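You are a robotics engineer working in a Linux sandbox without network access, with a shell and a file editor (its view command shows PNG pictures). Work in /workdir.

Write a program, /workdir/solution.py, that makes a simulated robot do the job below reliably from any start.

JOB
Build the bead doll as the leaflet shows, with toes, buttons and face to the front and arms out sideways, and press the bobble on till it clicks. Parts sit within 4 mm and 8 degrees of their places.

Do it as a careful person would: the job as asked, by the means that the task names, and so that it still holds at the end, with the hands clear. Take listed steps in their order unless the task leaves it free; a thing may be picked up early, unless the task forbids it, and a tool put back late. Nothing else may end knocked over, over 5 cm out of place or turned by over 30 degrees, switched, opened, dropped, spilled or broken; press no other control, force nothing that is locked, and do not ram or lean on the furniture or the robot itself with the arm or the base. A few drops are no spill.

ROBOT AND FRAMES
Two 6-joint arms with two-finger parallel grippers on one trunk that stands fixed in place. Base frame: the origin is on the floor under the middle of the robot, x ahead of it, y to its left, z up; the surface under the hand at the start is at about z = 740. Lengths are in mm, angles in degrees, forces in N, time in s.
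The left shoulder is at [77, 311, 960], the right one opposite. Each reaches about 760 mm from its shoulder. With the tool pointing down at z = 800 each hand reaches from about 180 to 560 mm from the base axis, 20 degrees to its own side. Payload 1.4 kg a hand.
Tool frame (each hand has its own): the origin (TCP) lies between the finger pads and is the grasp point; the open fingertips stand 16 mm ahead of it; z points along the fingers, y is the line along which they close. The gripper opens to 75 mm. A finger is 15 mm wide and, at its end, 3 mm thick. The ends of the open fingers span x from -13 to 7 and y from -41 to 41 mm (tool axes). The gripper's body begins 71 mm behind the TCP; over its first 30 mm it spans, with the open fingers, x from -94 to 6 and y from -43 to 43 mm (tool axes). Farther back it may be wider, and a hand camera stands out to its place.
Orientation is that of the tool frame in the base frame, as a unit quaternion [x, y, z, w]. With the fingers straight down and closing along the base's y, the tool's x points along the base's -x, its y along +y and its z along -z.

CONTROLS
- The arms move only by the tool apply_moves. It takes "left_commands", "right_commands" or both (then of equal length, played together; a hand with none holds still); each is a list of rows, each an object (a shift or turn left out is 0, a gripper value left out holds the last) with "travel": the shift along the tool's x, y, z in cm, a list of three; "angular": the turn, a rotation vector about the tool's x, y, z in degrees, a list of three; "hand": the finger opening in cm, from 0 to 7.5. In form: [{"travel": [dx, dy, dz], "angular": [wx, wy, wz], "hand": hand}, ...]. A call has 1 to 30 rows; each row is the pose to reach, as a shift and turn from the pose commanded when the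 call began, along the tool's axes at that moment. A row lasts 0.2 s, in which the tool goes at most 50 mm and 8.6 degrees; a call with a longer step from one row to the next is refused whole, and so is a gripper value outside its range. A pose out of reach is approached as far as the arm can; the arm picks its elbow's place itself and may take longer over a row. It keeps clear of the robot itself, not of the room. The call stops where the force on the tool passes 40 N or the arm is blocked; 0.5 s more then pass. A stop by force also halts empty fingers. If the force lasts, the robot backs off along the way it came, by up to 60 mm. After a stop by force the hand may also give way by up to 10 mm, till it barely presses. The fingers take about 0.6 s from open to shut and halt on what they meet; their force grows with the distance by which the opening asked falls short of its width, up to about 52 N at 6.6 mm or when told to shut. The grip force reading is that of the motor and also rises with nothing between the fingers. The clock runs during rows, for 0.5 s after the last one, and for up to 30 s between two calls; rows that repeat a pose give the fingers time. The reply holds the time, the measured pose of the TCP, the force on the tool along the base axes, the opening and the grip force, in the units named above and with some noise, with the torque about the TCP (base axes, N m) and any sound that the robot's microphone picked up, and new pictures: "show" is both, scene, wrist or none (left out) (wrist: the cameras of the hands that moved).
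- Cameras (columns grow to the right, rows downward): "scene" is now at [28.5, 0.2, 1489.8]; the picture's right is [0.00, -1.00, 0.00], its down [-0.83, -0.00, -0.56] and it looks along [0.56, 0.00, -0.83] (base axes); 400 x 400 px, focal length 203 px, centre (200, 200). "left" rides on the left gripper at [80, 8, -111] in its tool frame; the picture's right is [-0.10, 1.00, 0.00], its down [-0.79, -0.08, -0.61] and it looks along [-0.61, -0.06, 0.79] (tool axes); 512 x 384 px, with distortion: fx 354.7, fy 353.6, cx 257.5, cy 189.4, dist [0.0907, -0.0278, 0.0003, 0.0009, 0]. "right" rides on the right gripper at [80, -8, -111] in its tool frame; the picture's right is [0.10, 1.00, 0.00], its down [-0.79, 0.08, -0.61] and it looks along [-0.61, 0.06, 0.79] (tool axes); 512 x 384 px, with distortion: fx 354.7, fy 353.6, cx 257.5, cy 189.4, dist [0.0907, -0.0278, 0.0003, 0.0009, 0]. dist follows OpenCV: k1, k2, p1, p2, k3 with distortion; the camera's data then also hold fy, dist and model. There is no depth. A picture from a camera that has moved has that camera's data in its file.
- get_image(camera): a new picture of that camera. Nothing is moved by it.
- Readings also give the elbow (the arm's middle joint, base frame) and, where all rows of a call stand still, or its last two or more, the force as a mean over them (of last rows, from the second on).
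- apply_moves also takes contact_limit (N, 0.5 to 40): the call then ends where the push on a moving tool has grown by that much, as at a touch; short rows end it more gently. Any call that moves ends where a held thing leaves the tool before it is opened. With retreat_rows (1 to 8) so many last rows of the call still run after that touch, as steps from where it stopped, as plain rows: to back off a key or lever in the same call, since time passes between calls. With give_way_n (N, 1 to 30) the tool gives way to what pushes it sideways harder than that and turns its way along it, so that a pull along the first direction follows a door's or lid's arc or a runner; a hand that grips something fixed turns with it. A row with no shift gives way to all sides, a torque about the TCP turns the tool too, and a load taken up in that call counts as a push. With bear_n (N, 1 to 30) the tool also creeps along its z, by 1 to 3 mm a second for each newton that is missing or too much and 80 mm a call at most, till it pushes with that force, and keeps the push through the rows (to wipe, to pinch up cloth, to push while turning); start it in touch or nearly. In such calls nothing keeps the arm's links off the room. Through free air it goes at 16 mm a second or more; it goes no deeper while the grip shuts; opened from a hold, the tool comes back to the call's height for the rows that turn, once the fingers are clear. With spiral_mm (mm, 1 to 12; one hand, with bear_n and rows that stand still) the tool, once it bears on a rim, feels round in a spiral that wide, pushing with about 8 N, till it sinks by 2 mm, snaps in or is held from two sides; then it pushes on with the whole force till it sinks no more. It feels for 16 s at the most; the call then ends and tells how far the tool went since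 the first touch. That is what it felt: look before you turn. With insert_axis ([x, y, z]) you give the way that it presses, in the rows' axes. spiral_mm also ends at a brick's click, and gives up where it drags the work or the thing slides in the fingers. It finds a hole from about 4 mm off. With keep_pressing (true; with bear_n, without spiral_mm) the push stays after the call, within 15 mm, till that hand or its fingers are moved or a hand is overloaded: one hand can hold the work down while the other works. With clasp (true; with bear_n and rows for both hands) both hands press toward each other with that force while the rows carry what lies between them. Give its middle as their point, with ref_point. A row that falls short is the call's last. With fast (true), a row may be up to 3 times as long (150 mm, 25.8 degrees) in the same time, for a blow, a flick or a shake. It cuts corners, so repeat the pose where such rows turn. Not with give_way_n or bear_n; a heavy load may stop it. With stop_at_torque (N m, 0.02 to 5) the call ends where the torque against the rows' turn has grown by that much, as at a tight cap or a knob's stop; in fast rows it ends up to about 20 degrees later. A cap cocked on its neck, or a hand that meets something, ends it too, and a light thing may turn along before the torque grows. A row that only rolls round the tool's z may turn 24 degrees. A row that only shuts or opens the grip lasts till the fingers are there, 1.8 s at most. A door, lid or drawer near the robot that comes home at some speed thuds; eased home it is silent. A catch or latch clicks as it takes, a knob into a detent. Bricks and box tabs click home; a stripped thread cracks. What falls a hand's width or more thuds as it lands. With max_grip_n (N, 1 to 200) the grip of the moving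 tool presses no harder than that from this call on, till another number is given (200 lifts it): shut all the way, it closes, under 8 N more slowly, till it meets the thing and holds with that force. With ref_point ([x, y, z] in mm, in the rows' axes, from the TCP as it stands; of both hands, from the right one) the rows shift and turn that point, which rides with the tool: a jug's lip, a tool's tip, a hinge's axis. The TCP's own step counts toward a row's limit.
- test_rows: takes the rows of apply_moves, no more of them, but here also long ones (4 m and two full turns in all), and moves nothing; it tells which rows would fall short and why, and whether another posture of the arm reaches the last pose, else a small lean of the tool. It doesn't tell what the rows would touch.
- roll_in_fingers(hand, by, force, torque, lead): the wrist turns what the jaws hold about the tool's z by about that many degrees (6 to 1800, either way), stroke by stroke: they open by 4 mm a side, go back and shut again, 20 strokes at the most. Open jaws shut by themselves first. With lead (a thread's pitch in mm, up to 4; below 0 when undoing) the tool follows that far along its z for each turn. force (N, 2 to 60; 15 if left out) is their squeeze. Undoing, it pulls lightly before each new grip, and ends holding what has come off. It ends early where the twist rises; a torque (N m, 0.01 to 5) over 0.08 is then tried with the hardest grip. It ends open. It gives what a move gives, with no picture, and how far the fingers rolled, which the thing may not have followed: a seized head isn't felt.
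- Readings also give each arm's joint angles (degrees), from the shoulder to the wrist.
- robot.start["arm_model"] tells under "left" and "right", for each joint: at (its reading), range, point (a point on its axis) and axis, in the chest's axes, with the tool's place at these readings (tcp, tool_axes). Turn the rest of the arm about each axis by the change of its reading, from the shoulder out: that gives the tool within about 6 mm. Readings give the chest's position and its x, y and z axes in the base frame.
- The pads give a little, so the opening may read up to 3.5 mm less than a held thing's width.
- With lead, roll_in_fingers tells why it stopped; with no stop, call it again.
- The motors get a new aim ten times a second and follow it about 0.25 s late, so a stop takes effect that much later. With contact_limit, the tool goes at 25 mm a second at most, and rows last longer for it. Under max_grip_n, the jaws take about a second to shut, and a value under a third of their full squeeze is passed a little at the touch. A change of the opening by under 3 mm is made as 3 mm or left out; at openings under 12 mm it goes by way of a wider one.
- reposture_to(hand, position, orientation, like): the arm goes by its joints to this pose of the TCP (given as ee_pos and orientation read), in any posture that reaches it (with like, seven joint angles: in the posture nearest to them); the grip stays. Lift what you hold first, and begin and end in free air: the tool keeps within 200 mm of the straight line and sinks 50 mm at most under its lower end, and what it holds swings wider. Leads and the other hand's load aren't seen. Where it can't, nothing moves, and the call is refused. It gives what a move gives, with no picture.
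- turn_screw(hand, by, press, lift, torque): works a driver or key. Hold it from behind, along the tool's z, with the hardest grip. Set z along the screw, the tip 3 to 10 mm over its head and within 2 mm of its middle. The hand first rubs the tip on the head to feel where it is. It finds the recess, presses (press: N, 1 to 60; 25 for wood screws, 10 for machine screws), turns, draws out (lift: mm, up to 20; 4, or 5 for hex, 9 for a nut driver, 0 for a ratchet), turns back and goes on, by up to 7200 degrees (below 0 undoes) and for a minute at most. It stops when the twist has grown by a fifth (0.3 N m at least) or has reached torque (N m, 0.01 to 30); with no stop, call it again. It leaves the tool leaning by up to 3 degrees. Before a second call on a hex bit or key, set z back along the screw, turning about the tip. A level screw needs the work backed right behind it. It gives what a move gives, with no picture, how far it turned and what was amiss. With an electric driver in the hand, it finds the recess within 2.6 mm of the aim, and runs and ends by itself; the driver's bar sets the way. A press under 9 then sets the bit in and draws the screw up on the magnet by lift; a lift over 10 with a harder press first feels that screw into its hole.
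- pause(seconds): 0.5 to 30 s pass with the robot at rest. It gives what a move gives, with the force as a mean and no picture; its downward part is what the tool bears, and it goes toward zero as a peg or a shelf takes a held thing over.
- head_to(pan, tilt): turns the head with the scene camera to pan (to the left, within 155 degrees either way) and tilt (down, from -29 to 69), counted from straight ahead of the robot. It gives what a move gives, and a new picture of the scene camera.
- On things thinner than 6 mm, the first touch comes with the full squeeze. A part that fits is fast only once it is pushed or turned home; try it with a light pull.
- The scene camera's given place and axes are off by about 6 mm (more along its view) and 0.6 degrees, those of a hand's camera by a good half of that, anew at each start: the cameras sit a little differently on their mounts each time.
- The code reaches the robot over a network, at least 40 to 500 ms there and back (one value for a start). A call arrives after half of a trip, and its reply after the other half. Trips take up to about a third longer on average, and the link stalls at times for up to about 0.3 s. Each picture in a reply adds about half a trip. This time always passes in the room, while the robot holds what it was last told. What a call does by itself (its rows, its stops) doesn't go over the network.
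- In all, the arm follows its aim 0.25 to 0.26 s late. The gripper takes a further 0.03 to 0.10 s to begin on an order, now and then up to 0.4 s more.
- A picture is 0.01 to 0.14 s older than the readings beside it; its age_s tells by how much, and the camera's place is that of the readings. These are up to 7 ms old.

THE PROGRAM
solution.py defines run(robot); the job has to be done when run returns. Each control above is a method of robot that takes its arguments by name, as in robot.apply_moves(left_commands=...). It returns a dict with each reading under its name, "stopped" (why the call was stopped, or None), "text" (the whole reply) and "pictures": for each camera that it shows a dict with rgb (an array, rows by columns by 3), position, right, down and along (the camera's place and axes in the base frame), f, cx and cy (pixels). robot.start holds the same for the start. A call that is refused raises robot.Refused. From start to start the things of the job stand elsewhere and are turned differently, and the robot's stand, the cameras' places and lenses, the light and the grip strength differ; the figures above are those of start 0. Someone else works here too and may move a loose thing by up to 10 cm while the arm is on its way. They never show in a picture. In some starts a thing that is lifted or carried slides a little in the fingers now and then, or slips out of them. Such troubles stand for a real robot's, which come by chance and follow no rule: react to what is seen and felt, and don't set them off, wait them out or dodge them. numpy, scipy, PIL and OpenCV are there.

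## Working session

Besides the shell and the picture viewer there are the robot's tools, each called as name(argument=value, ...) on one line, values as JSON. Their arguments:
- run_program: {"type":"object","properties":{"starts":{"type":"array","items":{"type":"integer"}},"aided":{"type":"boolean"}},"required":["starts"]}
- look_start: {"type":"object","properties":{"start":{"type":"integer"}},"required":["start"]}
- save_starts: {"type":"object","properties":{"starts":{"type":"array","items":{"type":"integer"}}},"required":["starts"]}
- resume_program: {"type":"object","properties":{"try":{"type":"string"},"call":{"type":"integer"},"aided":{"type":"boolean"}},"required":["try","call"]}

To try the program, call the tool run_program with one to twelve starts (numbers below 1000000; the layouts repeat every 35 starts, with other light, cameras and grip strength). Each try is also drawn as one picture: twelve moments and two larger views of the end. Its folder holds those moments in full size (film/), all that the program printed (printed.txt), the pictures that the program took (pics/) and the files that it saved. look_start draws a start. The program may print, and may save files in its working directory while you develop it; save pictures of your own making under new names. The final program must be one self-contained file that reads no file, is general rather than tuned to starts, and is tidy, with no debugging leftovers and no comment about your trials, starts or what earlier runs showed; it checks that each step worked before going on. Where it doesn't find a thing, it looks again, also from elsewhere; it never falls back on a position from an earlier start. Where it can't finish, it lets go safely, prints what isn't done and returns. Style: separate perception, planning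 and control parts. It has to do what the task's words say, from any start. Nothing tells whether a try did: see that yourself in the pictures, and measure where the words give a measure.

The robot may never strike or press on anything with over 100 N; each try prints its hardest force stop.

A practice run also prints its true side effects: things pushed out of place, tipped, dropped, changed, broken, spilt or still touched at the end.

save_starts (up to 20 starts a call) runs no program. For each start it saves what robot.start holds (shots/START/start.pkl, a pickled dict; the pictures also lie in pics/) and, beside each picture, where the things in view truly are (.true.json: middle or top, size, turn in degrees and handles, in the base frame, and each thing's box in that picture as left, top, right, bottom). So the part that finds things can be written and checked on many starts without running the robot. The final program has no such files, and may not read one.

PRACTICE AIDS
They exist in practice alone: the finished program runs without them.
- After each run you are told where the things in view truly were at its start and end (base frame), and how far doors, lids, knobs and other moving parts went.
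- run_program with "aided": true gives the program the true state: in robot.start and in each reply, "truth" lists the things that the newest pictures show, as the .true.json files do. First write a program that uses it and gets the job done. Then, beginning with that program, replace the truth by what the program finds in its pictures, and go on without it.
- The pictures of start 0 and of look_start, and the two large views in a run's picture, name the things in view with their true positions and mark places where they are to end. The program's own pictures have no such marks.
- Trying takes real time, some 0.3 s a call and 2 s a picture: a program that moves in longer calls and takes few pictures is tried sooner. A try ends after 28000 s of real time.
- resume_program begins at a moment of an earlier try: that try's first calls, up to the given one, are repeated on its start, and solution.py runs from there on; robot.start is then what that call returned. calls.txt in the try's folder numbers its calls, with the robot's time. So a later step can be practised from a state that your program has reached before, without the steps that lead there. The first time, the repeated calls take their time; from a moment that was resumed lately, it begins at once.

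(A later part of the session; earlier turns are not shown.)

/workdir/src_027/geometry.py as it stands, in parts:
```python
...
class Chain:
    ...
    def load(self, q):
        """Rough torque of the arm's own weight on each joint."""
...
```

```bash
cd /workdir; sed -n 290,520p src/planning.py; cat src/control.py
```

```text
                    and np.linalg.norm(self.place[:2, 3] - other.place[:2, 3]) < 8)


Grasp = namedtuple("Grasp", "cost side grip width")
# A move ends at a stop, or in the air where the other hand takes the part with its own grasp.
Move = namedtuple("Move", "cost grasp place stop drop taker", defaults=(None, 0.0, None))


class Journey:
    """The search for the cheapest sequence of moves of a part, by either hand, by way of stops."""

    LEG = 6.0

    def __init__(self, world, body, start, goals, parking):
        self.world, self.body, self.round = world, body, not KINDS[body.kind].period
        self.spaces = [Space(world, side, [body], parking[opposite(side)]) for side in SIDES]
        table = grips(body.kind, body.fallen or body.kind == "arm")
        self.tools, self.widths, self.grip_costs = table.tools, np.array(table.widths), table.costs
        if body.holder:
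            self.tools = np.vstack([self.tools, (upright((0, 0, 0), AZIMUTHS) @ inverse(body.place))[None]])
            self.widths = np.r_[self.widths, body.width]
            self.grip_costs = np.vstack([self.grip_costs, np.where((AZIMUTHS == 0) | self.round, 0, np.inf)])
        # An arm that is held askew by its limb binds on a peg.
        self.skews = (self.tools[..., 0, 1] / 0.55) ** 4 * (self.widths[:, None] < 9) * (body.kind == "arm")
        self.start, self.goals = start, goals
        self.stops, self.costs, self.drops, self.checked = [], {}, {}, {}
        self.add([start] * bool(start) + goals)

    def add(self, stops):
        """Cost of each grip of each hand at these stops, as far as reach and earlier trouble go."""
        for stop in stops:
            tools = stop.place @ self.tools
            costs = np.full((2, *self.grip_costs.shape), np.inf)
            likely = np.isfinite(self.grip_costs) & (tools[..., 2, 2] < 0.05) & (np.abs(tools[..., 2, 1]) < 0.45)
            tools = tools[likely]
            pitch = np.degrees(np.arctan2(-tools[:, 2, 0], -tools[:, 2, 2]))
            for k, space in enumerate(self.spaces):
                room = space.arm.posture(np.array([shifted(tools, Z * h) for h in (0, stop.rise + 8)]))[1].min(0)
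                cost = (self.grip_costs[likely] + ((pitch - 25) / 55) ** 2) / 2 + 8 / np.maximum(room, 1)
                cost += self.skews[likely] * (4.0 if stop is self.start else 2.0) * bool(stop.peg)
                for side, tool in self.body.troubles:
                    cost += 3.0 * (side == space.side) * (np.abs((tools - tool)[:, :3] * [1, 1, 1, 0.008]).max((1, 2)) < 0.4)
                costs[k][likely] = np.where(room > (2.5 if self.body.holder else 4), cost, np.inf)
            self.stops.append(stop)
            self.costs[stop], self.drops[stop] = costs, np.zeros(costs.shape)
            self.checked[stop] = ~np.isfinite(costs)

    def check(self, stop, side, column):
        """Add the cost of tight room, for all azimuths of one column."""
        space, picked = self.spaces[side], (side, column, ~self.checked[stop][side, column])
        tools = (stop.place @ self.tools[column])[picked[2]]
        short = [2.0, 4.0] * bool(self.body.holder)
        heights = np.r_[0, short, np.arange(12, stop.drop + 1, 12.0), max(stop.drop + min(stop.rise, 20), 4)]
        q = space.arm.posture(np.vstack([shifted(tools, Z * height) for height in heights]))[0]
        gaps, table = (values.reshape(len(heights), -1) for values in space.gaps(q, self.widths[column] + 4, reach=10.0))
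        gaps = np.minimum.accumulate(np.where(table > 0.6, gaps, -1)[::-1])[::-1][:-1]
        falls = (heights * np.where(heights < 5, 1.2, 0.04))[:-1, None]
        extra = np.where(gaps > (-0.5 if self.body.holder else 0.7), 4 / np.maximum(gaps, 0.25) + falls, np.inf)
        self.costs[stop][picked] += extra.min(0)
        self.drops[stop][picked] = heights[extra.argmin(0)]
        self.checked[stop][side, column] = True

    def exact(self, stop):
        for side, column in np.argwhere(~self.checked[stop].all(-1)):
            self.check(stop, side, column)
        return self.costs[stop]

    def cheapest(self):
        """The best way by the costs known so far, as (stop, index of the grip) for each taking and leaving."""
        full = np.array([self.costs[stop] for stop in self.stops])
        costs = (full.min(-1, keepdims=True) if self.round else full).reshape(len(self.stops), -1)
        own = np.array([stop.cost for stop in self.stops])
        remaining, onward = np.where([stop in self.goals for stop in self.stops], own, np.inf), {}
        for _ in range(5 if len(self.stops) > len(self.goals) + 1 - bool(self.body.holder) else 0):
            arriving = costs + remaining[:, None]
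            leaving = costs + arriving.min(0) + self.LEG + own[:, None]
            for k in np.flatnonzero(leaving.min(1) < remaining - 1e-6):
                if self.stops[k] not in (self.start, *self.goals):
                    remaining[k], onward[k] = leaving[k].min(), leaving[k].argmin()
        arriving = costs + remaining[:, None]
        shape = (*full.shape[1:3], 1 if self.round else len(AZIMUTHS))
        if self.start:
            grip = (costs[0] + arriving.min(0)).argmin()
            total, visits = costs[0, grip] + arriving[:, grip].min(), [(0, grip)]
        else:
            grip = np.ravel_multi_index((SIDES.index(self.body.holder), shape[1] - 1, 0), shape)
            total, visits = arriving[:, grip].min(), []
        while np.isfinite(total):
            k = arriving[:, grip].argmin()
            visits.append((k, grip))
            if k not in onward:
                break
            grip = onward[k]
            visits.append((k, grip))
        indices = [(self.stops[k], *np.unravel_index(grip, shape)) for k, grip in visits]
        return total, [(stop, (side, column, self.costs[stop][side, column].argmin() if self.round else azimuth))
                       for stop, side, column, azimuth in indices]

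    def solve(self):
        """The first move of the best way, or None."""
        while True:
            total, visits = self.cheapest()
            if not np.isfinite(total):
                return None
            unchecked = [(stop, index) for stop, index in visits if not self.checked[stop][index]]
            for stop, index in unchecked:
                if not self.checked[stop][index]:
                    self.check(stop, *index[:2])
            if not unchecked:
                break
        (_, taken), (stop, left) = visits[0], visits[bool(self.start)]
        grip = self.tools[taken[1:]] if self.start else inverse(self.body.place)
        place = stop.place @ self.tools[left[1:]] @ inverse(grip)
        return Move(total, Grasp(0.0, SIDES[left[0]], grip, self.widths[left[1]]), place, stop, self.drops[stop][left])


@lru_cache(None)
def swept_hand(width):
    """A hand that opens from a width to let a part go: a tree of its fingers' points, and its larger balls."""
    finger = thinned(finger_balls()[finger_balls()[:, 2] > -40, :3], 3.0)
    points = [(finger + Y * (width + slack) / 2) * [1, sign, 1] for sign in (-1, 1) for slack in (0, Relay.SLACK)]
    large = np.vstack([hand_balls(side, width + Relay.SLACK, False) for side in SIDES])
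    return cKDTree(np.vstack(points)), large[large[:, 2] < -50]


class Relay:
    """The search for a way to pass a part from hand to hand, as often as needed, between taking and leaving it."""

    SLACK, STAND_OFF, PASS = 16.0, 72.0, 5.5

    def __init__(self, journey):
        self.journey, self.world, self.body = journey, journey.world, journey.body
        self.chance = np.random.default_rng(len(self.body.troubles))

    def some(self, costs, count):
        """So many cheap grasps for each hand, with some variety."""
        grasps = []
        for side, table in zip(SIDES, costs):
            order = (table + self.chance.uniform(0, 2.5, table.shape)).argsort(None)[:count]
            grasps += [Grasp(table[k], side, self.journey.tools[k], self.journey.widths[k[0]])
                       for k in zip(*np.unravel_index(order, table.shape)) if np.isfinite(table[k])]
        return grasps

    def crowding(self, a, b):
        """The cost of the tight room between two hands that hold the part at once."""
        relative = inverse(a.grip) @ b.grip
        (tree, large), (other_tree, other_large) = swept_hand(a.width), swept_hand(b.width)
        if Space.between(apply(relative, other_large[:, :3])[None], other_large[:, 3], large[:, :3], large[:, 3]) < 15:
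            return np.inf
        hand, other = (hand_balls(grasp.side, grasp.width + self.SLACK, False) for grasp in (a, b))
        back = pose(-self.STAND_OFF * Z)
        for apart in (relative @ back, inverse(back) @ relative):
            if Space.between(apply(apart, other[:, :3])[None], other[:, 3], hand[:, :3], hand[:, 3]) < 21:
                return np.inf
        gap = min(tree.query(apply(relative, other_tree.data), distance_upper_bound=14)[0].min(), 14) - 1
        return 14 / gap + relative[2, 2] / 2 - 0.5 if gap > 3 else np.inf

    def meeting(self, a, b):
        """A pose of the part in which both hands get at it with room to spare, or None."""
        places = pose(self.chance.uniform((280, -140, 880), (480, 220, 1100), (6000, 3)),
                      Rotation.from_quat(self.chance.normal(size=(6000, 4))).as_matrix())
        places = places[np.linalg.norm(places[:, :2, 3] - self.world.of_kind("plinth")[0].place[:2, 3], axis=1) > 100]
        q, room = zip(*[self.world.arms[grasp.side].posture(places @ grasp.grip @ pose(-back * Z))
                        for grasp in (a, b) for back in (0, self.STAND_OFF)])
        room = np.min(room, 0)
        for k in np.argsort(places[:, 2, 3] / 25 - np.minimum(room, 22))[:25]:
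            ways = [Space(self.world, grasp.side, [self.body], other[k]).gaps(own[k][None], grasp.width + self.SLACK)
                    for grasp, own, other in ((a, q[1], q[2]), (b, q[3], q[0])) if room[k] > 8]
            if ways and np.min(ways) > 7:
                return places[k]

    def grasps(self):
        """Grasps to take the part with, to pass it on with, and to leave it with."""
        journey, body = self.journey, self.body
        known = slice(None, -1 if body.holder else None)
        if body.holder:
            takes = [Grasp(0.0, body.holder, inverse(body.place), body.width)]
        else:
            takes = self.some(journey.exact(journey.start), 30)
        ends = np.min([journey.exact(goal)[:, known] for goal in journey.goals], 0)
        leaves = self.some(ends.min(-1, keepdims=True) + 0 * AZIMUTHS if journey.round else ends, 60)
        middles = []
        for width in np.unique(journey.widths[known]):
            costs = np.where(journey.widths[known, None] == width, journey.grip_costs[known] / 2, np.inf)
            middles += self.some([costs] * 2, 45)
        return takes, middles, leaves

    def cheapest(self, nodes, takes, leaves, links):
        """The cheapest chain of grasps by their numbers, and its cost. Links are costed only when it matters."""
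        sides, axes = np.array([node.side for node in nodes]), np.array([node.grip[:3, 2] for node in nodes])
        ahead = np.full(len(nodes), self.PASS + min(nodes[k].cost for k in leaves))
        ahead[leaves], settled = 0, set()
        queue = sorted((nodes[k].cost + ahead[k], True, (k,)) for k in takes)
        while queue:
            total, costed, chain = heapq.heappop(queue)
            last, link = chain[-1], chain[-2:]
            if last in settled or not np.isfinite(total):
                continue
            if not costed:
                if link not in links:
                    links[link] = self.crowding(*(nodes[k] for k in link))
                heapq.heappush(queue, (total + links[link], True, chain))
            elif last in leaves:
                return total, chain
            else:
                settled.add(last)
                for k in np.flatnonzero((sides != sides[last]) & (axes @ axes[last] < 0.15)):
                    if k not in takes:
                        heapq.heappush(queue, (total - ahead[last] + self.PASS + nodes[k].cost + ahead[k], False, (*chain, k)))
        return np.inf, ()

    def solve(self):
        """The first move of the cheapest chain of grasps in which the hands can meet, or None."""
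        takes, middles, leaves = self.grasps()
        nodes, links, places = [*takes, *middles, *leaves], {}, {}
        for _ in range(50 if takes and leaves else 0):
            total, chain = self.cheapest(nodes, range(len(takes)), range(len(nodes) - len(leaves), len(nodes)), links)
            if not chain:
                return None
            for link in zip(chain, chain[1:]):
                if link not in places:
                    places[link] = self.meeting(*(nodes[k] for k in link))
                if places[link] is None:
                    links[link] = np.inf
                    break
            else:
                return Move(total, nodes[chain[0]], places[chain[:2]], taker=nodes[chain[1]])
from shapes import *
# ---- begin
# ======================================================================================
# Control: moving an arm with soft, sticky joints. Poses here are as the motors read them.
# ======================================================================================
class Trouble(Exception):
    """A step did not go as planned; the caller may look again and retry."""


class Arm:
    # How far the command must lead a joint before it follows, going up and going down, and more for each N m of load.
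    DRAG = np.array([[0.52, 0.43, 0.35, 0.5, 0.85, 0.8], [0.52, 0.66, 0.7, 0.6, 0.85, 0.8]])
    LOAD_DRAG = np.array([0.0, 0.105, 0.1, 0.5, 0.55, 0.0])
    # Scatter of the smallest step that each joint can make.
    SCATTER = np.array([0.08, 0.16, 0.2, 0.14, 0.1, 0.1])
    # Torque of each joint, in N m, for a degree by which the command leads it.
    STIFFNESS = np.array([1.4, 1.4, 1.4, 0.175, 0.175, 0.175])
    SUBSETS = [np.flatnonzero(pick) for pick in np.ndindex(*[2] * 6) if any(pick)]

    def __init__(self, robot, side):
        self.robot, self.side = robot, side
        self.chain = Chain(robot.start, side)
        self.drag, self.boost, self.heard = self.DRAG.copy(), np.zeros((2, 6)), ""
        self.read(robot.start)
        self.resynchronise()

    def read(self, reply):
        """Take the joint angles from a reply, refined by the tool's pose, which is read more finely."""
        q = np.array(reply[self.side + "_joint angles"])[Chain.JOINTS]
        tool, slope = self.chain.pose(q), self.chain.jacobian(q)
        axes = Rotation.from_quat(reply[self.side + "_orientation"]).as_matrix()
        miss = np.r_[reply[self.side + "_ee_pos"] - tool[:3, 3], rotation_vector(axes @ tool[:3, :3].T), np.zeros(6)]
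        noise = np.repeat([0.1, 0.12, 0.05, 0.05], 3)
        self.q = q + np.linalg.lstsq(np.vstack([slope, np.eye(6)]) / noise[:, None], miss / noise, rcond=None)[0]
        self.opening, self.reply = reply[self.side + "_width"], reply

    def rows(self, postures):
        steps = step_between(self.aim_pose, self.chain.pose(np.array(postures)))
        return [{"travel": list(step[:3] / 10), "angular": list(step[3:])} for step in steps]

    def spaced(self, postures, stride=40.0, twist=7.5):
        """The way through these postures, filled in so that no row is too long."""
        filled = []
        for a, b in zip(postures, postures[1:]):
            count = 1
            while True:
                way = np.linspace(a, b, count + 1)
                tools = self.chain.pose(way)
                steps = step_between(tools[:-1], tools[1:])
                excess = max(np.linalg.norm(steps[:, :3], axis=1).max() / stride,
                             np.linalg.norm(steps[:, 3:], axis=1).max() / twist, np.abs(b - a).max() / count / 10)
                if excess <= 1:
                    break
                count = max(count + 1, int(count * excess))
            filled.extend(way[1:])
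        return filled

    def send(self, postures, opening=None, **options):
        """Command these postures one after the other, and note the sounds that are heard."""
        postures = self.spaced([self.aim, *np.clip(postures, self.chain.low + 0.3, self.chain.high - 0.3)], 48, 8.3)
        for first in range(0, len(postures), 30):
            batch = postures[first:first + 30]
            rows = self.rows(batch)
            if opening is not None:
                rows = [dict(row, hand=float(np.clip(opening, 0, OPEN)) / 10) for row in rows]
            reply = self.robot.apply_moves(**{self.side + "_commands": rows}, **options)
            self.read(reply)
            self.aim, self.aim_pose = batch[-1], self.chain.pose(batch[-1])
            self.heard += str(reply.get("heard") or "")
            if reply["stopped"] or "out of reach" in reply["text"]:
                self.resynchronise()
                if reply["stopped"] or np.abs(self.q - batch[-1]).max() > 4:
                    raise Trouble(f"the {self.side} arm was stopped: {reply['stopped'] or 'out of reach'}")
                return self.send(postures[first + 30:], opening, **options) if postures[first + 30:] else None

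    def resynchronise(self):
        """At the start and after a stop the commanded pose is unknown: command the pose that is read."""
        position, orientation, joints = (self.reply[f"{self.side}_{key}"]
                                         for key in ("ee_pos", "orientation", "joint angles"))
        self.aim = self.q.copy()
        self.aim_pose = pose(position, Rotation.from_quat(orientation).as_matrix())
        try:
            self.read(self.robot.reposture_to(hand=self.side, position=position, orientation=orientation, like=joints))
        except self.robot.Refused:
            pass

    def slack(self, q):
        """The command under which the joints stay at q."""
        return q + (self.drag[0] - self.drag[1]) / 2

    def lead(self, q, motion):
        """The commands under which the joints pass q with that motion."""
        drag = self.drag + self.boost + self.LOAD_DRAG * np.abs(self.chain.load(q))[:, None]
        share = np.clip(np.abs(motion) / 0.03, 0, 1)
        return self.slack(q) * (1 - share) + share * (q + np.where(motion > 0, drag[:, 0], -drag[:, 1]))

    def follow(self, way, stride=40.0, opening=None, **options):
        """Go through the postures, leading each joint by its friction, and relax at the end."""
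        way = np.array([self.q, *self.spaced([self.q, *way], stride, min(7.5, stride / 2))])
        way = np.insert(way, -1, (way[-2] + 2 * way[-1]) / 3, axis=0)
        rows, self.boost = self.lead(way[1:], np.diff(way, axis=0)), np.zeros((2, 6))
        self.send([*rows, self.slack(way[-1])], opening, **options)

    def twitch(self, change):
        """Move some joints a little, and learn from how far they went. One that sticks is led farther next time."""
        before, boost = self.q, self.boost
        self.follow([before + change], stride=3.0)
        for joint in np.flatnonzero(np.abs(change) > 0.05):
            way, wanted = (int(change[joint] < 0), joint), abs(change[joint])
            short = wanted - (self.q - before)[joint] * np.sign(change[joint])
            if short > wanted - 0.12:
                self.boost[way] = min(boost[way] + min(wanted, 0.35), 1.0)
            else:
                self.drag[way] += 0.25 * np.clip(short + boost[way], -0.4, 0.4)
        self.drag = np.clip(self.drag, self.DRAG - 0.5, self.DRAG + 0.7)

    def miss(self, goal, point):
        """Shift and turn that bring a point that rides with the tool to its place at the goal posture."""
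        tool, target = self.chain.pose(self.q), self.chain.pose(goal)
        return np.r_[apply(target, point[None])[0] - apply(tool, point[None])[0],
                     rotation_vector(target[:3, :3] @ tool[:3, :3].T)]

    def step(self, goal, point, across, upward, angle):
        """One twitch towards the goal, with no more joints than are worth their scatter."""
        scale = 1 / np.array([across, across, upward, angle, angle, angle])
        miss = scale * self.miss(goal, point)
        slope = scale[:, None] * self.chain.jacobian((self.q + goal) / 2, apply(self.chain.pose((self.q + goal) / 2), point[None])[0])
        best, change = np.inf, np.zeros(6)
        for joints in self.SUBSETS:
            steps = np.linalg.lstsq(slope[:, joints], miss, rcond=None)[0]
            left = miss - slope[:, joints] @ steps
            cost = left @ left + ((slope[:, joints] * self.SCATTER[joints]) ** 2).sum()
            if cost < best:
                best, change = cost, np.zeros(6)
                change[joints] = steps
        self.twitch(change)

    def settle(self, goal, point, across, upward, angle, tries=12):
        """Twitch until the point is at its place within the tolerances; return the miss as a share of them."""
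        for attempt in range(tries + 1):
            miss = self.miss(goal, point)
            worst = max(np.hypot(*miss[:2]) / across, abs(miss[2]) / upward, np.linalg.norm(miss[3:]) / angle)
            if worst < 1 + 0.04 * attempt or attempt == tries:
                return worst
            self.step(goal, point, across, upward, angle)

    def wiggle(self, goal, radius):
        """Go round a posture in small level circles, which lets a hole slide down the tip of a peg."""
        circles = shifted(self.chain.pose(goal), radius * turn(Z, np.arange(0.0, 720.0, 40.0))[:, :, 0])
        self.follow([*self.chain.solve(circles)[0], goal])

    def press(self, point, most, sound):
        """Push a point that rides with the tool straight down, harder and harder, until that sound is heard.
        Each joint is led by just the torque that the push needs, for the soft wrist would otherwise swing aside."""
        start, trim = self.chain.pose(self.q), np.zeros(6)
        first = apply(start, point[None])[0]
        for force in np.arange(0.0, most, 1.5):
            moved = apply(self.chain.pose(self.q), point[None])[0] - first
            if sound in self.heard or np.hypot(*moved[:2]) > 6 or moved[2] < -14:
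                break
            slope, goal = self.chain.jacobian(self.q, first + moved), self.chain.solve(shifted(start, Z * moved[2]))[0]
            trim += 0.7 * (goal - self.q)
            sinking = np.linalg.solve(slope, np.r_[-Z, 0, 0, 0])
            command = self.lead(goal[None], sinking[None])[0] - force * np.degrees(slope[2]) / 1000 / self.STIFFNESS + trim
            self.send([*np.linspace(self.aim, command, 4)[1:], command, command])
        self.send(np.linspace(self.aim, self.slack(self.q), 8)[1:])

    def set_fingers(self, opening, force=None):
        options = {} if force is None else {"max_grip_n": force}
        self.send([self.aim] * 3, opening, **options)

    def picture(self):
        self.send([self.aim], show="wrist")
        return self.reply["pictures"][self.side]
```

```bash
cd /workdir; cat src/vision.py; cat w/dev.py; cat w/lg.sh
```

```text
from shapes import *
import cv2
from functools import cached_property
# ---- begin
# ======================================================================================
# Perception, part 1: fitting shapes to a picture. Poses here are in the camera's frame.
# ======================================================================================
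CONTRAST = np.array([[0.3, 0.3, 0.3], [1, -1, 0], [0.5, 0.5, -1]], np.float32).T


def table_colour(rgb):
    """Samples of the bare table top in a picture: the white balance for all paints."""
    samples = cv2.blur(rgb.astype(np.float32), (5, 5))[::6, ::6].reshape(-1, 3) + 1
    red, blue = np.log(samples[:, 0] / samples[:, 1]), np.log(samples[:, 2] / samples[:, 1])
    return samples[(red > 0.08) & (red < 0.42) & (blue < -0.15) & (blue > -0.55) & (samples[:, 1] > 55)]


def log_colour(colour):
    """How magenta, how warm and how bright a colour is. Shade is warm from the table, which is taken out."""
    colour = np.maximum(colour, 0) + np.float32(0.03)
    red, green, blue = np.moveaxis(np.log(colour), -1, 0)
    bright = np.log(colour.mean(-1))
    return np.stack([(red + blue) / 2 - green, (red - blue) / 2 + 0.14 * bright, bright], -1)


def likeness(colour, paint):
    """How well a colour suits a paint. In deep shade colours are less sure."""
    magenta, warm, bright = ((colour[..., k] - paint[..., k]) / paint[..., k + 3] for k in range(3))
    gloom = 1 + 0.9 * np.maximum(-1.3 - colour[..., 2], 0)
    return np.exp(-0.25 * ((magenta ** 2 + warm ** 2) / gloom ** 2 + np.maximum(bright, -0.6 * bright / gloom) ** 2))


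def sample(image, pixels):
    flat = np.asarray(pixels, np.float32).reshape(-1, pixels.shape[-2], 2)
    values = cv2.remap(image, flat, None, cv2.INTER_LINEAR, borderMode=cv2.BORDER_REPLICATE)
    return values.reshape(pixels.shape[:-1] + image.shape[2:])


class Picture:
    def __init__(self, data, white):
        self.rgb = data["rgb"]
        self.image = cv2.GaussianBlur(self.rgb.astype(np.float32), (0, 0), 0.6) / np.float32(white)
        self.focal = np.array([data["f"], data.get("fy", data["f"])])
        self.centre = np.array([data["cx"], data["cy"]])
        self.distortion = np.array(data.get("dist", np.zeros(5)), float)
        self.size = np.array(self.rgb.shape[1::-1])
        self.paint_maps = {}

    @cached_property
    def colours(self):
        return log_colour(cv2.GaussianBlur(self.image, (0, 0), 0.7))

    def paint_map(self, name):
        """How surely each pixel shows that paint rather than the table or a rival, from 0 to 255."""
        if name not in self.paint_maps:
            own = likeness(self.colours, np.float32(PAINTS[name]))
            rival = 1.5 * likeness(self.colours, np.float32(PAINTS[RIVALS[name]])) if name in RIVALS else 0
            self.paint_maps[name] = np.uint8(np.minimum(319 * own / (own + self.bare + rival + 0.18), 255))
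        return self.paint_maps[name]

    @cached_property
    def bare(self):
        return likeness(self.colours, PAINT_TABLE[-1])

    def project(self, points):
        depth = np.maximum(points[..., 2], 1)
        x, y = points[..., 0] / depth, points[..., 1] / depth
        r = np.minimum(x * x + y * y, 1.6)
        k1, k2, p1, p2, _ = self.distortion
        gain = 1 + k1 * r + k2 * r * r
        return np.stack([x * gain + 2 * p1 * x * y + p2 * (r + 2 * x * x),
                         y * gain + p1 * (r + 2 * y * y) + 2 * p2 * x * y], -1) * self.focal + self.centre

    def rays(self, pixels):
        matrix = np.array([[self.focal[0], 0, self.centre[0]], [0, self.focal[1], self.centre[1]], [0, 0, 1]])
        flat = cv2.undistortPoints(np.asarray(pixels, float).reshape(-1, 1, 2), matrix, self.distortion)[:, 0]
        return unit(np.c_[flat, np.ones(len(flat))])

    def holds(self, pixels, border=3):
        return ((pixels > border) & (pixels < self.size - 1 - border)).all(-1)

    def flow(self, place, points):
        """Pixel motion of a shape's points for each of the six parts of a step of its pose."""
        seen = apply(place, points)
        lens = np.zeros((len(points), 2, 3))
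        lens[:, 0, 0] = lens[:, 1, 1] = 1
        lens[:, :, 2] = -seen[:, :2] / seen[:, 2:]
        lens = lens @ place[:3, :3] * (self.focal[0] / seen[:, 2, None, None])
        return np.concatenate([lens, -np.radians(lens @ skew(points))], -1)


def cast(shapes, rays):
    """For each ray: the distance to the first solid, the number of its shape, and its paint."""
    nearest, owner, paint = np.full(len(rays), np.inf), np.full(len(rays), -1), np.full(len(rays), -1)
    middle = unit(rays.sum(0))
    spread = np.arccos(np.clip((rays @ middle).min(), -1, 1))
    for number, (place, solids) in enumerate(shapes):
        origin, local, towards = -place[:3, 3] @ place[:3, :3], rays @ place[:3, :3], middle @ place[:3, :3]
        for solid in solids:
            offset = solid.centre - origin
            distance = np.sqrt(offset @ offset)
            if distance > solid.radius and (np.arccos(min(1.0, offset @ towards / distance))
                                            > spread + np.arcsin(solid.radius / distance)):
                continue
            found = solid.hit(origin, local)
            closer = found < nearest
            nearest[closer], owner[closer], paint[closer] = found[closer], number, solid.paint
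    return nearest, owner, paint


class Outline:
    """Points on the visible edges of a shape, with the outward normal and the paint of each."""

    def __init__(self, picture, place, solids, others=()):
        rows = [np.zeros((0, 7))]
        for number, solid in enumerate(solids):
            seen = apply(place, solid.corners)
            pixels = picture.project(seen)
            if seen[:, 2].min() < 15 or not picture.holds(pixels, -150).any() or PAINT_NAMES[solid.paint] == "hollow":
                continue
            a = cv2.convexHull((seen[:, :2] / seen[:, 2:]).astype(np.float32) * 350, returnPoints=False).ravel()
            b = np.roll(a, -1)
            side = pixels[b] - pixels[a]
            length = np.linalg.norm(side, axis=1) + 1e-9
            along = np.r_[0, np.cumsum(length)]
            if along[-1] < 9:
                continue
            count = int(np.clip(along[-1] / 3, 6, 200))
            at = (np.arange(count) + 0.5) * along[-1] / count
            i = np.searchsorted(along, at) - 1
            share = (at - along[i]) / length[i]
            share = (share * seen[a[i], 2] / (share * seen[a[i], 2] + (1 - share) * seen[b[i], 2]))[:, None]
            rows.append(np.c_[solid.corners[a[i]] * (1 - share) + solid.corners[b[i]] * share,
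                              side[i, 1] / length[i], -side[i, 0] / length[i],
                              np.full(count, solid.paint), np.full(count, number)])
        rows = np.vstack(rows)
        seen = apply(place, rows[:, :3])
        pixels = picture.project(seen)
        keep = picture.holds(pixels)
        if keep.any():
            rays = picture.rays(pixels[keep] + np.array([-0.6, 0.5, 2.0])[:, None, None] * rows[keep, 3:5])
            found, owner, paint = (v.reshape(3, -1) for v in cast([(place, solids), *others], rays))
            distance, own = np.linalg.norm(seen[keep], axis=1), rows[keep, 5]
            keep[keep] = ((owner[0] == 0) & (paint[0] == own) & (paint[1] != own) & (np.abs(found[0] - distance) < 12)
                          & (found[1] > distance - 4) & ((owner[2] == 0) | (found[2] > distance - 4)))
        self.points, self.normals, self.pixels = rows[keep, :3], rows[keep, 3:5], pixels[keep]
        self.paints, self.solids = rows[keep, 5:].astype(int).T

    def __len__(self):
        return len(self.points)

    def best_shift(self, picture, spread):
        """The shift in the picture, with the given covariance, that lays the outline best on its paints."""
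        reach = np.minimum(3.5 * np.sqrt(np.diag(spread)), 90)
        pitch = max(1.0, reach.max() / 20)
        shifts = np.stack(np.meshgrid(*[np.arange(-(r // pitch), r // pitch + 1) * pitch for r in reach]), -1)
        shifts = shifts.reshape(-1, 2)
        score, thin = np.zeros(len(shifts)), slice(None, None, len(self) // 150 + 1)
        pixels, normals, paints = self.pixels[thin], self.normals[thin] * (1 + pitch / 2), self.paints[thin]
        for paint in set(paints):
            mine, paint_map = paints == paint, picture.paint_map(PAINT_NAMES[paint])
            for sign in (-1, 1):
                score -= sign / 255 * sample(paint_map, shifts[:, None] + (pixels + sign * normals)[mine]).sum(1)
        far = (shifts @ np.linalg.inv(spread + np.eye(2)) * shifts).sum(1)
        return shifts[np.argmax(score / len(pixels) - 0.006 * far)]

    def edges(self, picture, reach):
        """The edge in the picture next to each point, sought along its normal, and how far it is trusted."""
        steps = np.arange(-2 * reach - 5, 2 * reach + 6) / 2
        line = self.pixels[:, None] + steps[:, None] * self.normals[:, None]
        tangent = (self.normals[:, ::-1] * [1, -1])[:, None]
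        profile = sum(sample(picture.image, line + k * tangent) for k in (-1, 0, 1)) / 3
        steps = steps[5:-5]

        def around(*offsets):
            return sum(profile[:, 5 + k:5 + k + len(steps)] for k in offsets) / len(offsets)

        strength = np.linalg.norm((around(1, 2) - around(-1, -2)) @ CONTRAST, axis=-1)
        inner, outer = (likeness(log_colour(around(3 * s, 4 * s)), PAINT_TABLE[self.paints, None]) for s in (-1, 1))
        peak = np.zeros(strength.shape, bool)
        peak[:, 1:-1] = (strength[:, 1:-1] >= strength[:, :-2]) & (strength[:, 1:-1] > strength[:, 2:])
        score = (peak * np.sqrt(strength) * (inner + 0.03) / (inner + outer + 0.06) * (inner + 0.15)
                 * np.exp(-0.5 * (steps / reach) ** 2))
        i, k = np.arange(len(self)), np.clip(score.argmax(1), 1, len(steps) - 2)
        before, top, after = strength[i, k - 1], strength[i, k], strength[i, k + 1]
        offset = steps[k] + 0.25 * np.clip((before - after) / np.minimum(before - 2 * top + after, -1e-6), -1, 1)
        trust = (score[i, k] > 0) * top ** 2 / (top ** 2 + 0.06 ** 2) * np.clip(inner[i, k] * 4, 0, 1)
        return self.pixels + offset[:, None] * self.normals, trust


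class Fit:
    """A shape fitted to a picture, from an expected pose and the covariance of a step from it."""

    def __init__(self, picture, expected, spread, solids, others=()):
        self.place, self.quality, self.count = expected, 0.0, 0
        outline = Outline(picture, expected, solids, others)
        if len(outline) < 8:
            return
        flow = picture.flow(expected, outline.points.mean(0)[None])[0]
        drift = flow @ spread @ flow.T
        step = np.zeros(6)
        if np.trace(drift) > 2:
            step = spread @ flow.T @ np.linalg.solve(drift + np.eye(2), outline.best_shift(picture, drift))
        for reach in (5, 3, 2):
            self.place = nudged(expected, step)
            outline = Outline(picture, self.place, solids, others)
            if len(outline) < 8:
                return
            targets, trust = outline.edges(picture, reach)
            for _ in range(3):
                miss = ((targets - picture.project(apply(self.place, outline.points))) * outline.normals).sum(1)
                slope = np.einsum("ni,nij->nj", outline.normals, picture.flow(self.place, outline.points))
                weight = trust / (1 + (miss / (0.3 * reach)) ** 2) / (0.45 * reach) ** 2
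                self.weigh(slope, miss, weight)
                step = spread @ np.linalg.solve(self.information @ spread + np.eye(6), self.pull + self.information @ step)
                self.linearised, self.place = self.place, nudged(expected, step)
        self.outline, self.count = outline, len(outline)
        self.agreement = trust * (np.abs(miss) < 1.2)
        self.quality = float(self.agreement.mean())

    def beyond(self, radius):
        """By how many points the agreement outside a radius round the shape's axis is better than middling."""
        if not self.count:
            return 0.0
        return (self.agreement[np.linalg.norm(self.outline.points[:, :2], axis=1) > radius] - 0.42).sum()

    def weigh(self, slope, miss, weight):
        """Normal equations of the step, allowing for edges that all lie a little too far in or out."""
        common = weight @ slope
        share = 1 / (weight.sum() + 0.35 ** -2)
        self.information = slope.T @ (slope * weight[:, None]) - share * np.outer(common, common)
        self.pull = (weight * miss) @ slope - share * common * (weight @ miss)
import sys; sys.path.insert(0,'/workdir/w'); sys.path.insert(0,'/workdir/src')
import os,pickle,time,traceback,json,resource
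from job import *
import hands as H
from tr import true_pose
from zoom import zoom
np.set_printoptions(precision=1,suppress=True,linewidth=220)
class Proxy:
    def __init__(s,robot): s.robot=robot; s.start=robot.start; s.Refused=robot.Refused; s.n=0; s.truth=robot.start.get('truth'); s.pics=0; s.last=robot.start; s.log=open('log.txt','w',buffering=1); s.calls=open('moves.txt','w',buffering=1)
    def __getattr__(s,name):
        def call(**kw):
            s.n+=1
            r=getattr(s.robot,name)(**kw); s.last=r
            if r.get('pictures'): s.pics+=len(r['pictures']); s.truth=r.get('truth') or s.truth
            side='left' if 'left_commands' in kw or kw.get('hand')=='left' else 'right'
            print(s.n,name,side,len(kw.get(side+'_commands',[])),{k:v for k,v in kw.items() if 'commands' not in k},r.get(side+'_ee_pos'),r.get(side+'_force'),r.get(side+'_width'),r.get(side+'_finger_force'),r.get('stopped'),{k:v for k,v in r.items() if k not in s.start},file=s.calls)
            return r
        return call
R=None
def say(*a): print(f'[{R.n}]',*a,file=R.log)
class P(pickle.Pickler):
    def persistent_id(s,o): return 'robot' if o is R else None
class U(pickle.Unpickler):
    def persistent_load(s,i): return R
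def hp(T): return f"h{wrap(bearing(T[:3,1])-90):.0f}p{np.degrees(np.arctan2(-T[2,0],-T[2,2])):.0f}"
def truth_of(kind,near):
    c=[(np.linalg.norm(np.array(t['centre'])-near),i,t) for i,t in enumerate(R.truth or []) if true_pose(t)[0]==kind]
    return min(c)[2] if c else None
class Dev(Builder):
    focus=None
    def note(s,word,body=None,*more):
        if isinstance(body,list):
            for b in body: s.note(word,b,b not in more[0])
            return
        W=s.world; s.hands.sync(); out=''
        if body is not None:
            s.focus=body; T=W.pose_of(body); t=truth_of(body.kind,T[:3,3]); out=f"{body.kind} est {T[:3,3]} y{yaw_of(T):.1f} t{tilt_of(T):.1f}{'' if body.faced else ' unfaced'}"
            if t:
                TT=true_pose(t)[1]; out+=f" | true {TT[:3,3] if TT is not None else t['centre']} y{t['yaw']:.0f} t{t['tilt']}"
                if s.doll:
                    p=truth_of('plinth',T[:3,3])
                    if p and word in('hover','aligned','lowered','released','checked'): out+=f" | plinth est {s.doll.plinth.place[:2,3]} y{yaw_of(s.doll.plinth.place):.1f} true {p['centre'][:2]} y{p['yaw']:.0f} t{p['tilt']}"
            if body.holder: out+=f" | w{s.arms[body.holder].opening:.1f} inhand {body.place[:3,3]}"
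        if word=='plan' and more[0]:
            m=more[0]; g=m.grasp; out+=f" | {g.side} w{g.width} {hp(T@g.grip)}>{hp(m.place@g.grip)} cost {m.cost:.1f} drop {m.drop} to {m.place[:3,3]}"+(f" taker w{m.taker.width} {hp(m.place@m.taker.grip)}" if m.taker else ''); more=()
        if word=='plan' and more and not more[0] and not os.path.exists(f'none_{R.n}.pkl'):
            with open(f'none_{R.n}.pkl','wb') as f: P(f).dump(s)
        if word=='next':
            if more[0]==s.last_kind and not (more[0]=='arm' and not any(b.holder for b in W.bodies)): return
            if R.n!=s.saved_at:
                s.saved_at=R.n; s.last_kind=more[0]
                with open(f'state_{R.n}_{more[0]}.pkl','wb') as f: P(f).dump(s)
            say('=====',more[0],f'cpu {time.process_time():.0f} wall {time.time()-T0:.0f} pics {R.pics} mem {resource.getrusage(0).ru_maxrss//1024}')
            if more[0]==CFG.get('stop','never'): raise SystemExit
            return
        say(word,out,*more)
    last_kind=''; saved_at=-1
B=None
old=H.Hands.look
def look(s,side,*a,**k):
    S=old(s,side,*a,**k); b=B.focus
    if b is not None and b.place is not None:
        z=zoom(S,apply(s.world.pose_of(b),middle_of(b.kind)[None])[0],55,330)
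        if z is not None:
            cv2.putText(z,f"{R.n} {side[0]} {b.kind} "+(f"{S.fits[b].quality:.2f}" if b in S.fits else 'X'),(3,14),0,.5,(255,255,0)); os.makedirs('z',exist_ok=True); cv2.imwrite(f'z/{R.n:04d}.png',z[...,::-1])
    say('   look',side,' '.join(f"{o.kind[:4]}{S.fits[o].quality:.2f}".replace('0.','.') for o in S.fits),'MISS '+' '.join(o.kind for o in s.world.bodies if o.misses) if any(o.misses for o in s.world.bodies) else '')
    return S
H.Hands.look=look
def run(robot,cfg):
    global R,B,CFG,T0
    R=Proxy(robot); CFG=cfg; T0=time.time()
    try:
        if cfg.get('state'):
            B=U(open(cfg['state'],'rb')).load(); R.n=int(cfg['state'].split('state_')[1].split('_')[0])
        else:
            say('cpus',os.cpu_count(),len(os.sched_getaffinity(0))); B=Dev(R); B.survey()
        if cfg.get('do'): cfg['do'](B)
        else:
            B.build(); B.finish(); say('UNDONE',B.doll.undone()); print('undone',B.doll.undone())
    except SystemExit: pass
    except Exception: say(traceback.format_exc()); print(traceback.format_exc()[-300:])
    say(f'END cpu {time.process_time():.0f} wall {time.time()-T0:.0f} pics {R.pics}')
import control
oldt=control.Arm.twitch
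TW=open('twitch.txt','w',buffering=1) if 'runs' in os.getcwd() else None
def twitch(s,change,*a,**k):
    q=s.q.copy(); d=s.drag+s.boost+s.LOAD_DRAG*np.abs(s.chain.load(q)); r=oldt(s,change,*a,**k)
    if TW: print(R.n,SIDES.index(s.side),*np.r_[q,change,s.q-q,d.ravel()].round(3),file=TW)
    return r
control.Arm.twitch=twitch
#!/bin/bash
# usage: lg.sh run pattern
grep -v ' look \|^ ' /workdir/runs/$1/log.txt | grep -E "${2:-.}" | sed 's/ | w[0-9][^|]*//; s/ | plinth[^|]*//; s/  */ /g; s/\[ /[/g; s/\. / /g; s/\.\]/]/g; s/ ]/]/g' | cut -c1-${3:-170}
```

```bash
cd /workdir; ls runs/030_start16 | head -40; grep -n "ruff" runs/030_start16/printed.txt | cut -c1-230 | head -20
```

```text
calls.txt
film
film.png
log.txt
moves.txt
pics
printed.txt
solution.py
state_180_stocking.pkl
state_317_skirt.pkl
state_34_shoe.pkl
state_382_flounce.pkl
state_459_sash.pkl
state_516_bodice.pkl
state_625_arm.pkl
state_731_arm.pkl
state_791_ruff.pkl
twitch.txt
z
1:Giving up: the fingers did not close round the ruff.
2:undone ['ruff', 'head', 'wig', 'hat', 'bobble']
```

```bash
cd /workdir; awk -F'[][]' '$2>=785 && $2<=880' runs/030_start16/log.txt | cut -c1-260 | head -50; sed -n 795,830p runs/030_start16/moves.txt | cut -c1-200
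```

```text
[788]    look left hat.90 bodi.69 flou.90 sash.66 rest.83 arm.79 arm.75 
[788] released arm est [397.1 144.6 891. ] y123.1 t2.5 | true [398.8 146.  891.4] y124 t5 | plinth est [413.2 123.1] y-54.3 true [413.0, 126.0] y-54 t0
[791]    look left bodi.63 flou.88 sash.85 rest.87 arm.77 arm.86 
[791] checked arm est [397.1 144.3 891.1] y124.7 t3.3 | true [398.8 146.  891.4] y124 t5 | plinth est [413.2 123.1] y-54.4 true [413.0, 126.0] y-54 t0 True
[791] ===== ruff cpu 145 wall 1686 pics 178 mem 263
[791] plan ruff est [178.2 213.9 740.1] y-0.0 t0.1 | left w41 h-0p-20>h96p-20 cost 4.2 drop 0.0 to [412.7 122.3 907.1]
[794]    look left  
[797]    look left  
[799]    look left  
[799] before closing ruff est [178.2 213.9 740.1] y-0.0 t0.1
[801] trouble  the fingers did not close round the ruff
[803] plan ruff est [178.2 213.9 740.1] y-0.0 t0.1 | left w41 h-0p-20>h96p-20 cost 7.2 drop 0.0 to [412.7 122.3 907.1]
[806]    look left  
[809]    look left  
[811]    look left  
[811] before closing ruff est [178.2 213.9 740.1] y-0.0 t0.1
[813] trouble  the fingers did not close round the ruff
[815] plan ruff est [178.2 213.9 740.1] y-0.0 t0.1 | left w41 h-0p-20>h96p-20 cost 10.2 drop 0.0 to [412.7 122.3 907.1]
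[818]    look left  
[821]    look left  
[825]    look left  
[828] before closing ruff est [178.2 213.9 740.1] y-0.0 t0.1
[830] trouble  the fingers did not close round the ruff
[833] plan ruff est [178.2 213.9 740.1] y-0.0 t0.1 | left w41 h-0p-20>h96p-20 cost 13.2 drop 0.0 to [412.7 122.3 907.1]
[836]    look left  
[839]    look left  
[842]    look left  
[842] before closing ruff est [178.2 213.9 740.1] y-0.0 t0.1
[844] trouble  the fingers did not close round the ruff
[846] plan ruff est [178.2 213.9 740.1] y-0.0 t0.1 | left w41 h-0p-20>h96p-20 cost 16.2 drop 0.0 to [412.7 122.2 907.1]
[849]    look left  
[852]    look left  
[854]    look left  
[854] before closing ruff est [178.2 213.9 740.1] y-0.0 t0.1
[856] trouble  the fingers did not close round the ruff
[858] plan ruff est [178.2 213.9 740.1] y-0.0 t0.1 | left w41 h-0p-20>h96p-20 cost 19.2 drop 0.0 to [412.7 122.2 907.1]
[861]    look left  
[864]    look left  
[866]    look left  
[866] before closing ruff est [178.2 213.9 740.1] y-0.0 t0.1
[868] trouble  the fingers did not close round the ruff
[870] plan ruff est [178.2 213.9 740.1] y-0.0 t0.1 | left w41 h-0p-20>h96p-20 cost 22.2 drop 0.0 to [412.7 122.2 907.1]
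[873]    look left  
[876]    look left  
[878]    look left  
[878] before closing ruff est [178.2 213.9 740.1] y-0.0 t0.1
[880] trouble  the fingers did not close round the ruff
795 apply_moves left 6 {} [183.0, 216.9, 775.9] [0.5, 0.8, 0.3] 47.3 0.1 None {"left joints allow a turn about the tool's z of": [30.0, -40.0]}
796 apply_moves left 6 {} [183.2, 216.5, 766.1] [-0.1, 0.7, 0.3] 47.3 0.0 None {"left joints allow a turn about the tool's z of": [30.0, -40.0]}
797 apply_moves left 1 {'show': 'wrist'} [183.2, 216.5, 766.1] [-0.5, 0.3, 0.6] 47.3 0.1 None {'left_mean force': [-0.08, 0.3, -0.16], 'right_mean force': [0.18, 0.28, -0.22], "left joints allow a tur
798 apply_moves left 5 {} [182.8, 216.9, 757.3] [0.3, -0.1, 0.3] 47.3 0.0 None {"left joints allow a turn about the tool's z of": [40.0, -40.0]}
799 apply_moves left 1 {'show': 'wrist'} [182.8, 216.9, 757.4] [-0.1, 0.5, 0.0] 47.3 0.1 None {'left_mean force': [-0.13, 0.02, -0.2], 'right_mean force': [-0.1, 0.34, 0.0], "left joints allow a turn 
800 apply_moves left 3 {'max_grip_n': 30.0} [181.8, 216.5, 760.8] [0.6, 0.1, 0.7] 0.0 46.0 None {'left_mean force': [0.21, 0.1, 1.27], 'right_mean force': [0.02, 0.27, -0.22], "left joints allow a tur
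801 apply_moves left 3 {} [183.7, 216.0, 759.6] [1.3, 0.4, 0.2] 47.0 0.1 None {'left_mean force': [0.0, -0.07, 0.64], 'right_mean force': [-0.04, 0.17, -0.47], "left joints allow a turn about the tool
802 apply_moves left 4 {} [182.5, 216.2, 764.7] [-0.2, 0.6, -0.7] 47.0 0.1 None {"left joints allow a turn about the tool's z of": [40.0, -50.0]}
803 apply_moves left 9 {} [182.8, 216.7, 783.6] [0.8, -0.5, 0.0] 47.0 0.1 None {"left joints allow a turn about the tool's z of": [30.0, -30.0]}
804 apply_moves left 3 {} [182.8, 216.7, 783.6] [0.0, -0.9, -1.1] 47.0 0.3 None {'left_mean force': [0.19, -0.14, -0.87], 'right_mean force': [0.04, 0.43, -0.32], "left joints allow a turn about the t
805 apply_moves left 3 {} [181.7, 217.3, 784.8] [-1.2, 0.4, 0.2] 47.0 0.0 None {"left joints allow a turn about the tool's z of": [30.0, -30.0]}
806 apply_moves left 1 {'show': 'wrist'} [181.7, 217.3, 784.9] [-0.6, 0.4, 0.1] 47.0 0.0 None {'left_mean force': [-0.28, -0.01, 0.35], 'right_mean force': [-0.23, 0.06, -0.2], "left joints allow a tu
807 apply_moves left 6 {} [182.4, 216.5, 776.2] [0.0, 0.5, 0.0] 47.0 0.0 None {"left joints allow a turn about the tool's z of": [30.0, -40.0]}
808 apply_moves left 6 {} [181.9, 217.2, 765.9] [0.7, -0.3, 0.0] 47.0 0.1 None {"left joints allow a turn about the tool's z of": [40.0, -40.0]}
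809 apply_moves left 1 {'show': 'wrist'} [181.9, 217.2, 765.9] [-0.2, -0.3, -0.4] 47.0 0.0 None {'left_mean force': [-0.12, -0.22, -0.16], 'right_mean force': [-0.06, 0.29, -0.31], "left joints allow 
810 apply_moves left 5 {} [181.5, 217.0, 758.0] [-0.5, 0.2, -0.4] 47.0 0.0 None {"left joints allow a turn about the tool's z of": [40.0, -40.0]}
811 apply_moves left 1 {'show': 'wrist'} [181.6, 217.0, 758.0] [-1.0, 0.3, 0.2] 47.0 0.1 None {'left_mean force': [-0.57, 0.33, 0.04], 'right_mean force': [0.17, 0.5, -0.24], "left joints allow a turn
812 apply_moves left 3 {'max_grip_n': 30.0} [181.5, 216.8, 758.2] [0.3, 0.4, -1.0] 0.0 45.7 None {'left_mean force': [-0.11, 0.05, -0.16], 'right_mean force': [0.22, -0.01, -0.22], "left joints allow 
813 apply_moves left 3 {} [181.5, 216.8, 758.2] [0.2, -0.1, -0.7] 47.2 0.1 None {'left_mean force': [0.24, -0.12, -0.41], 'right_mean force': [0.27, -0.1, 0.08], "left joints allow a turn about the to
814 apply_moves left 5 {} [181.9, 216.4, 766.2] [0.3, -0.5, -0.8] 47.2 0.0 None {"left joints allow a turn about the tool's z of": [40.0, -40.0]}
815 apply_moves left 9 {} [181.2, 217.1, 784.0] [0.0, -0.1, -0.2] 47.2 0.1 None {"left joints allow a turn about the tool's z of": [30.0, -30.0]}
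816 apply_moves left 3 {} [181.3, 217.0, 784.0] [-0.3, -0.1, -0.7] 47.2 0.0 None {'left_mean force': [-0.56, 0.23, -0.24], 'right_mean force': [-0.05, 0.27, -0.3], "left joints allow a turn about the 
817 apply_moves left 3 {} [185.3, 215.3, 784.3] [1.4, 0.2, -0.7] 47.2 0.0 None {"left joints allow a turn about the tool's z of": [30.0, -30.0]}
818 apply_moves left 1 {'show': 'wrist'} [185.3, 215.4, 784.3] [0.3, 0.2, -0.4] 47.2 0.1 None {'left_mean force': [0.71, -0.28, -0.44], 'right_mean force': [-0.1, 0.11, -0.14], "left joints allow a tu
819 apply_moves left 6 {} [184.2, 215.8, 775.2] [-1.0, 0.6, 1.1] 47.2 0.1 None {"left joints allow a turn about the tool's z of": [40.0, -50.0]}
820 apply_moves left 5 {} [183.3, 216.6, 766.6] [-1.2, 0.0, 0.5] 47.2 0.0 None {"left joints allow a turn about the tool's z of": [40.0, -40.0]}
821 apply_moves left 1 {'show': 'wrist'} [183.4, 216.5, 766.6] [-0.6, -0.6, 0.5] 47.2 0.0 None {'left_mean force': [-0.34, 0.2, -0.12], 'right_mean force': [0.02, 0.41, -0.23], "left joints allow a tu
822 apply_moves left 6 {} [181.4, 217.3, 757.2] [-0.3, -0.4, -0.2] 47.2 0.1 None {"left joints allow a turn about the tool's z of": [40.0, -50.0]}
823 apply_moves left 3 {} [181.4, 216.9, 757.5] [0.5, -0.5, -0.8] 47.2 0.0 None {"left joints allow a turn about the tool's z of": [40.0, -40.0]}
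824 apply_moves left 3 {} [182.2, 216.5, 756.9] [0.7, 0.0, -0.6] 47.2 0.0 None {"left joints allow a turn about the tool's z of": [40.0, -40.0]}
825 apply_moves left 1 {'show': 'wrist'} [182.2, 216.5, 756.9] [-0.1, 0.0, 0.2] 47.2 0.0 None {'left_mean force': [0.48, -0.03, -0.53], 'right_mean force': [0.22, 0.22, -0.52], "left joints allow a tu
826 apply_moves left 3 {} [182.4, 216.9, 756.9] [0.2, 0.1, 0.7] 47.2 0.0 None {"left joints allow a turn about the tool's z of": [40.0, -40.0]}
827 apply_moves left 3 {} [182.4, 216.9, 756.9] [-0.6, -0.2, -0.3] 47.2 0.1 None {"left joints allow a turn about the tool's z of": [40.0, -40.0]}
828 apply_moves left 3 {} [182.4, 216.8, 756.9] [0.9, 0.5, 0.6] 47.2 0.0 None {"left joints allow a turn about the tool's z of": [40.0, -50.0]}
829 apply_moves left 3 {'max_grip_n': 30.0} [182.6, 216.9, 756.9] [0.4, 0.2, -0.6] 0.0 45.6 None {'left_mean force': [-0.19, -0.09, -0.15], 'right_mean force': [-0.03, 0.25, -0.11], "left joints allow
830 apply_moves left 3 {} [182.6, 216.8, 756.9] [0.1, 0.4, -0.6] 46.7 0.0 None {'left_mean force': [-0.06, -0.17, -0.06], 'right_mean force': [0.15, 0.14, -0.16], "left joints allow a turn about the t
```

```bash
cd /workdir; ls runs/030_start16/pics | grep -E "^(79|80)" ; grep -n "ruff" runs/030_start16/log.txt | awk -F'[][]' '$2<791' | cut -c1-150 | tail -8; python - <<'E'
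import glob,json
for f in sorted(glob.glob('/workdir/runs/030_start16/pics/*.true.json')):
    t=json.load(open(f))
    t=t if isinstance(t,list) else t.get('things',t)
    for x in t:
        if 'ruff' in json.dumps(x): print(f[-22:],x.get('centre'),x.get('box'))
E
```

```text
790_right.json
790_right.png
793_right.json
793_right.png
796_left.json
796_left.png
799_left.json
799_left.png
802_left.json
802_left.png
808_left.json
808_left.png
138:[361]    look right skir.74 wig.46 plin.88 sash.89 shoe.76 shoe.55 ruff.55 stoc.82 stoc.81 head.49 rest.61 arm.64 arm.83 
179:[462]    look right wig.68 ruff.75 
180:[465]    look right wig.94 sash.79 ruff.79 head.49 
181:[470]    look right wig.90 sash.80 ruff.74 head.50 
182:[472]    look right wig.90 sash.76 ruff.69 head.43 
184:[474]    look right wig.94 sash.71 ruff.75 head.46 
187:[478]    look right wig.92 sash.64 ruff.73 head.53 
286:[731]    look right skir.46 wig.54 bodi.69 flou.87 sash.91 ruff.56 arm.64 
```

```bash
cd /workdir; python - <<'E'
import cv2,numpy as np
d='/workdir/runs/030_start16/pics/'
import os
fs=sorted(f for f in os.listdir(d) if f.endswith('.png'))
print([f for f in fs if 725<=int(f.split('_')[0])<=815])
ims=[cv2.imread(d+f) for f in ['733_right.png','796_left.png','799_left.png','802_left.png'] if os.path.exists(d+f)]
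cv2.imwrite('w/a.png',np.vstack([np.hstack(ims[:2]),np.hstack(ims[2:4])]))
E
```

```text
['729_right.png', '737_right.png', '747_right.png', '749_right.png', '753_left.png', '756_right.png', '757_left.png', '775_left.png', '779_right.png', '790_right.png', '793_right.png', '796_left.png', '799_left.png', '802_left.png', '808_left.png', '810_left.png', '814_left.png']Traceback (most recent call last):
  File "<stdin>", line 7, in <module>
    return _nx.concatenate(arrs, 0, dtype=dtype, casting=casting)
           ~~~~~~~~~~~~~~~^^^^^^^^^^^^^^^^^^^^^^^^^^^^^^^^^^^^^^^
ValueError: all the input array dimensions except for the concatenation axis must match exactly, but along dimension 1, the array at index 0 has size 1024 and the array at index 1 has size 512
```

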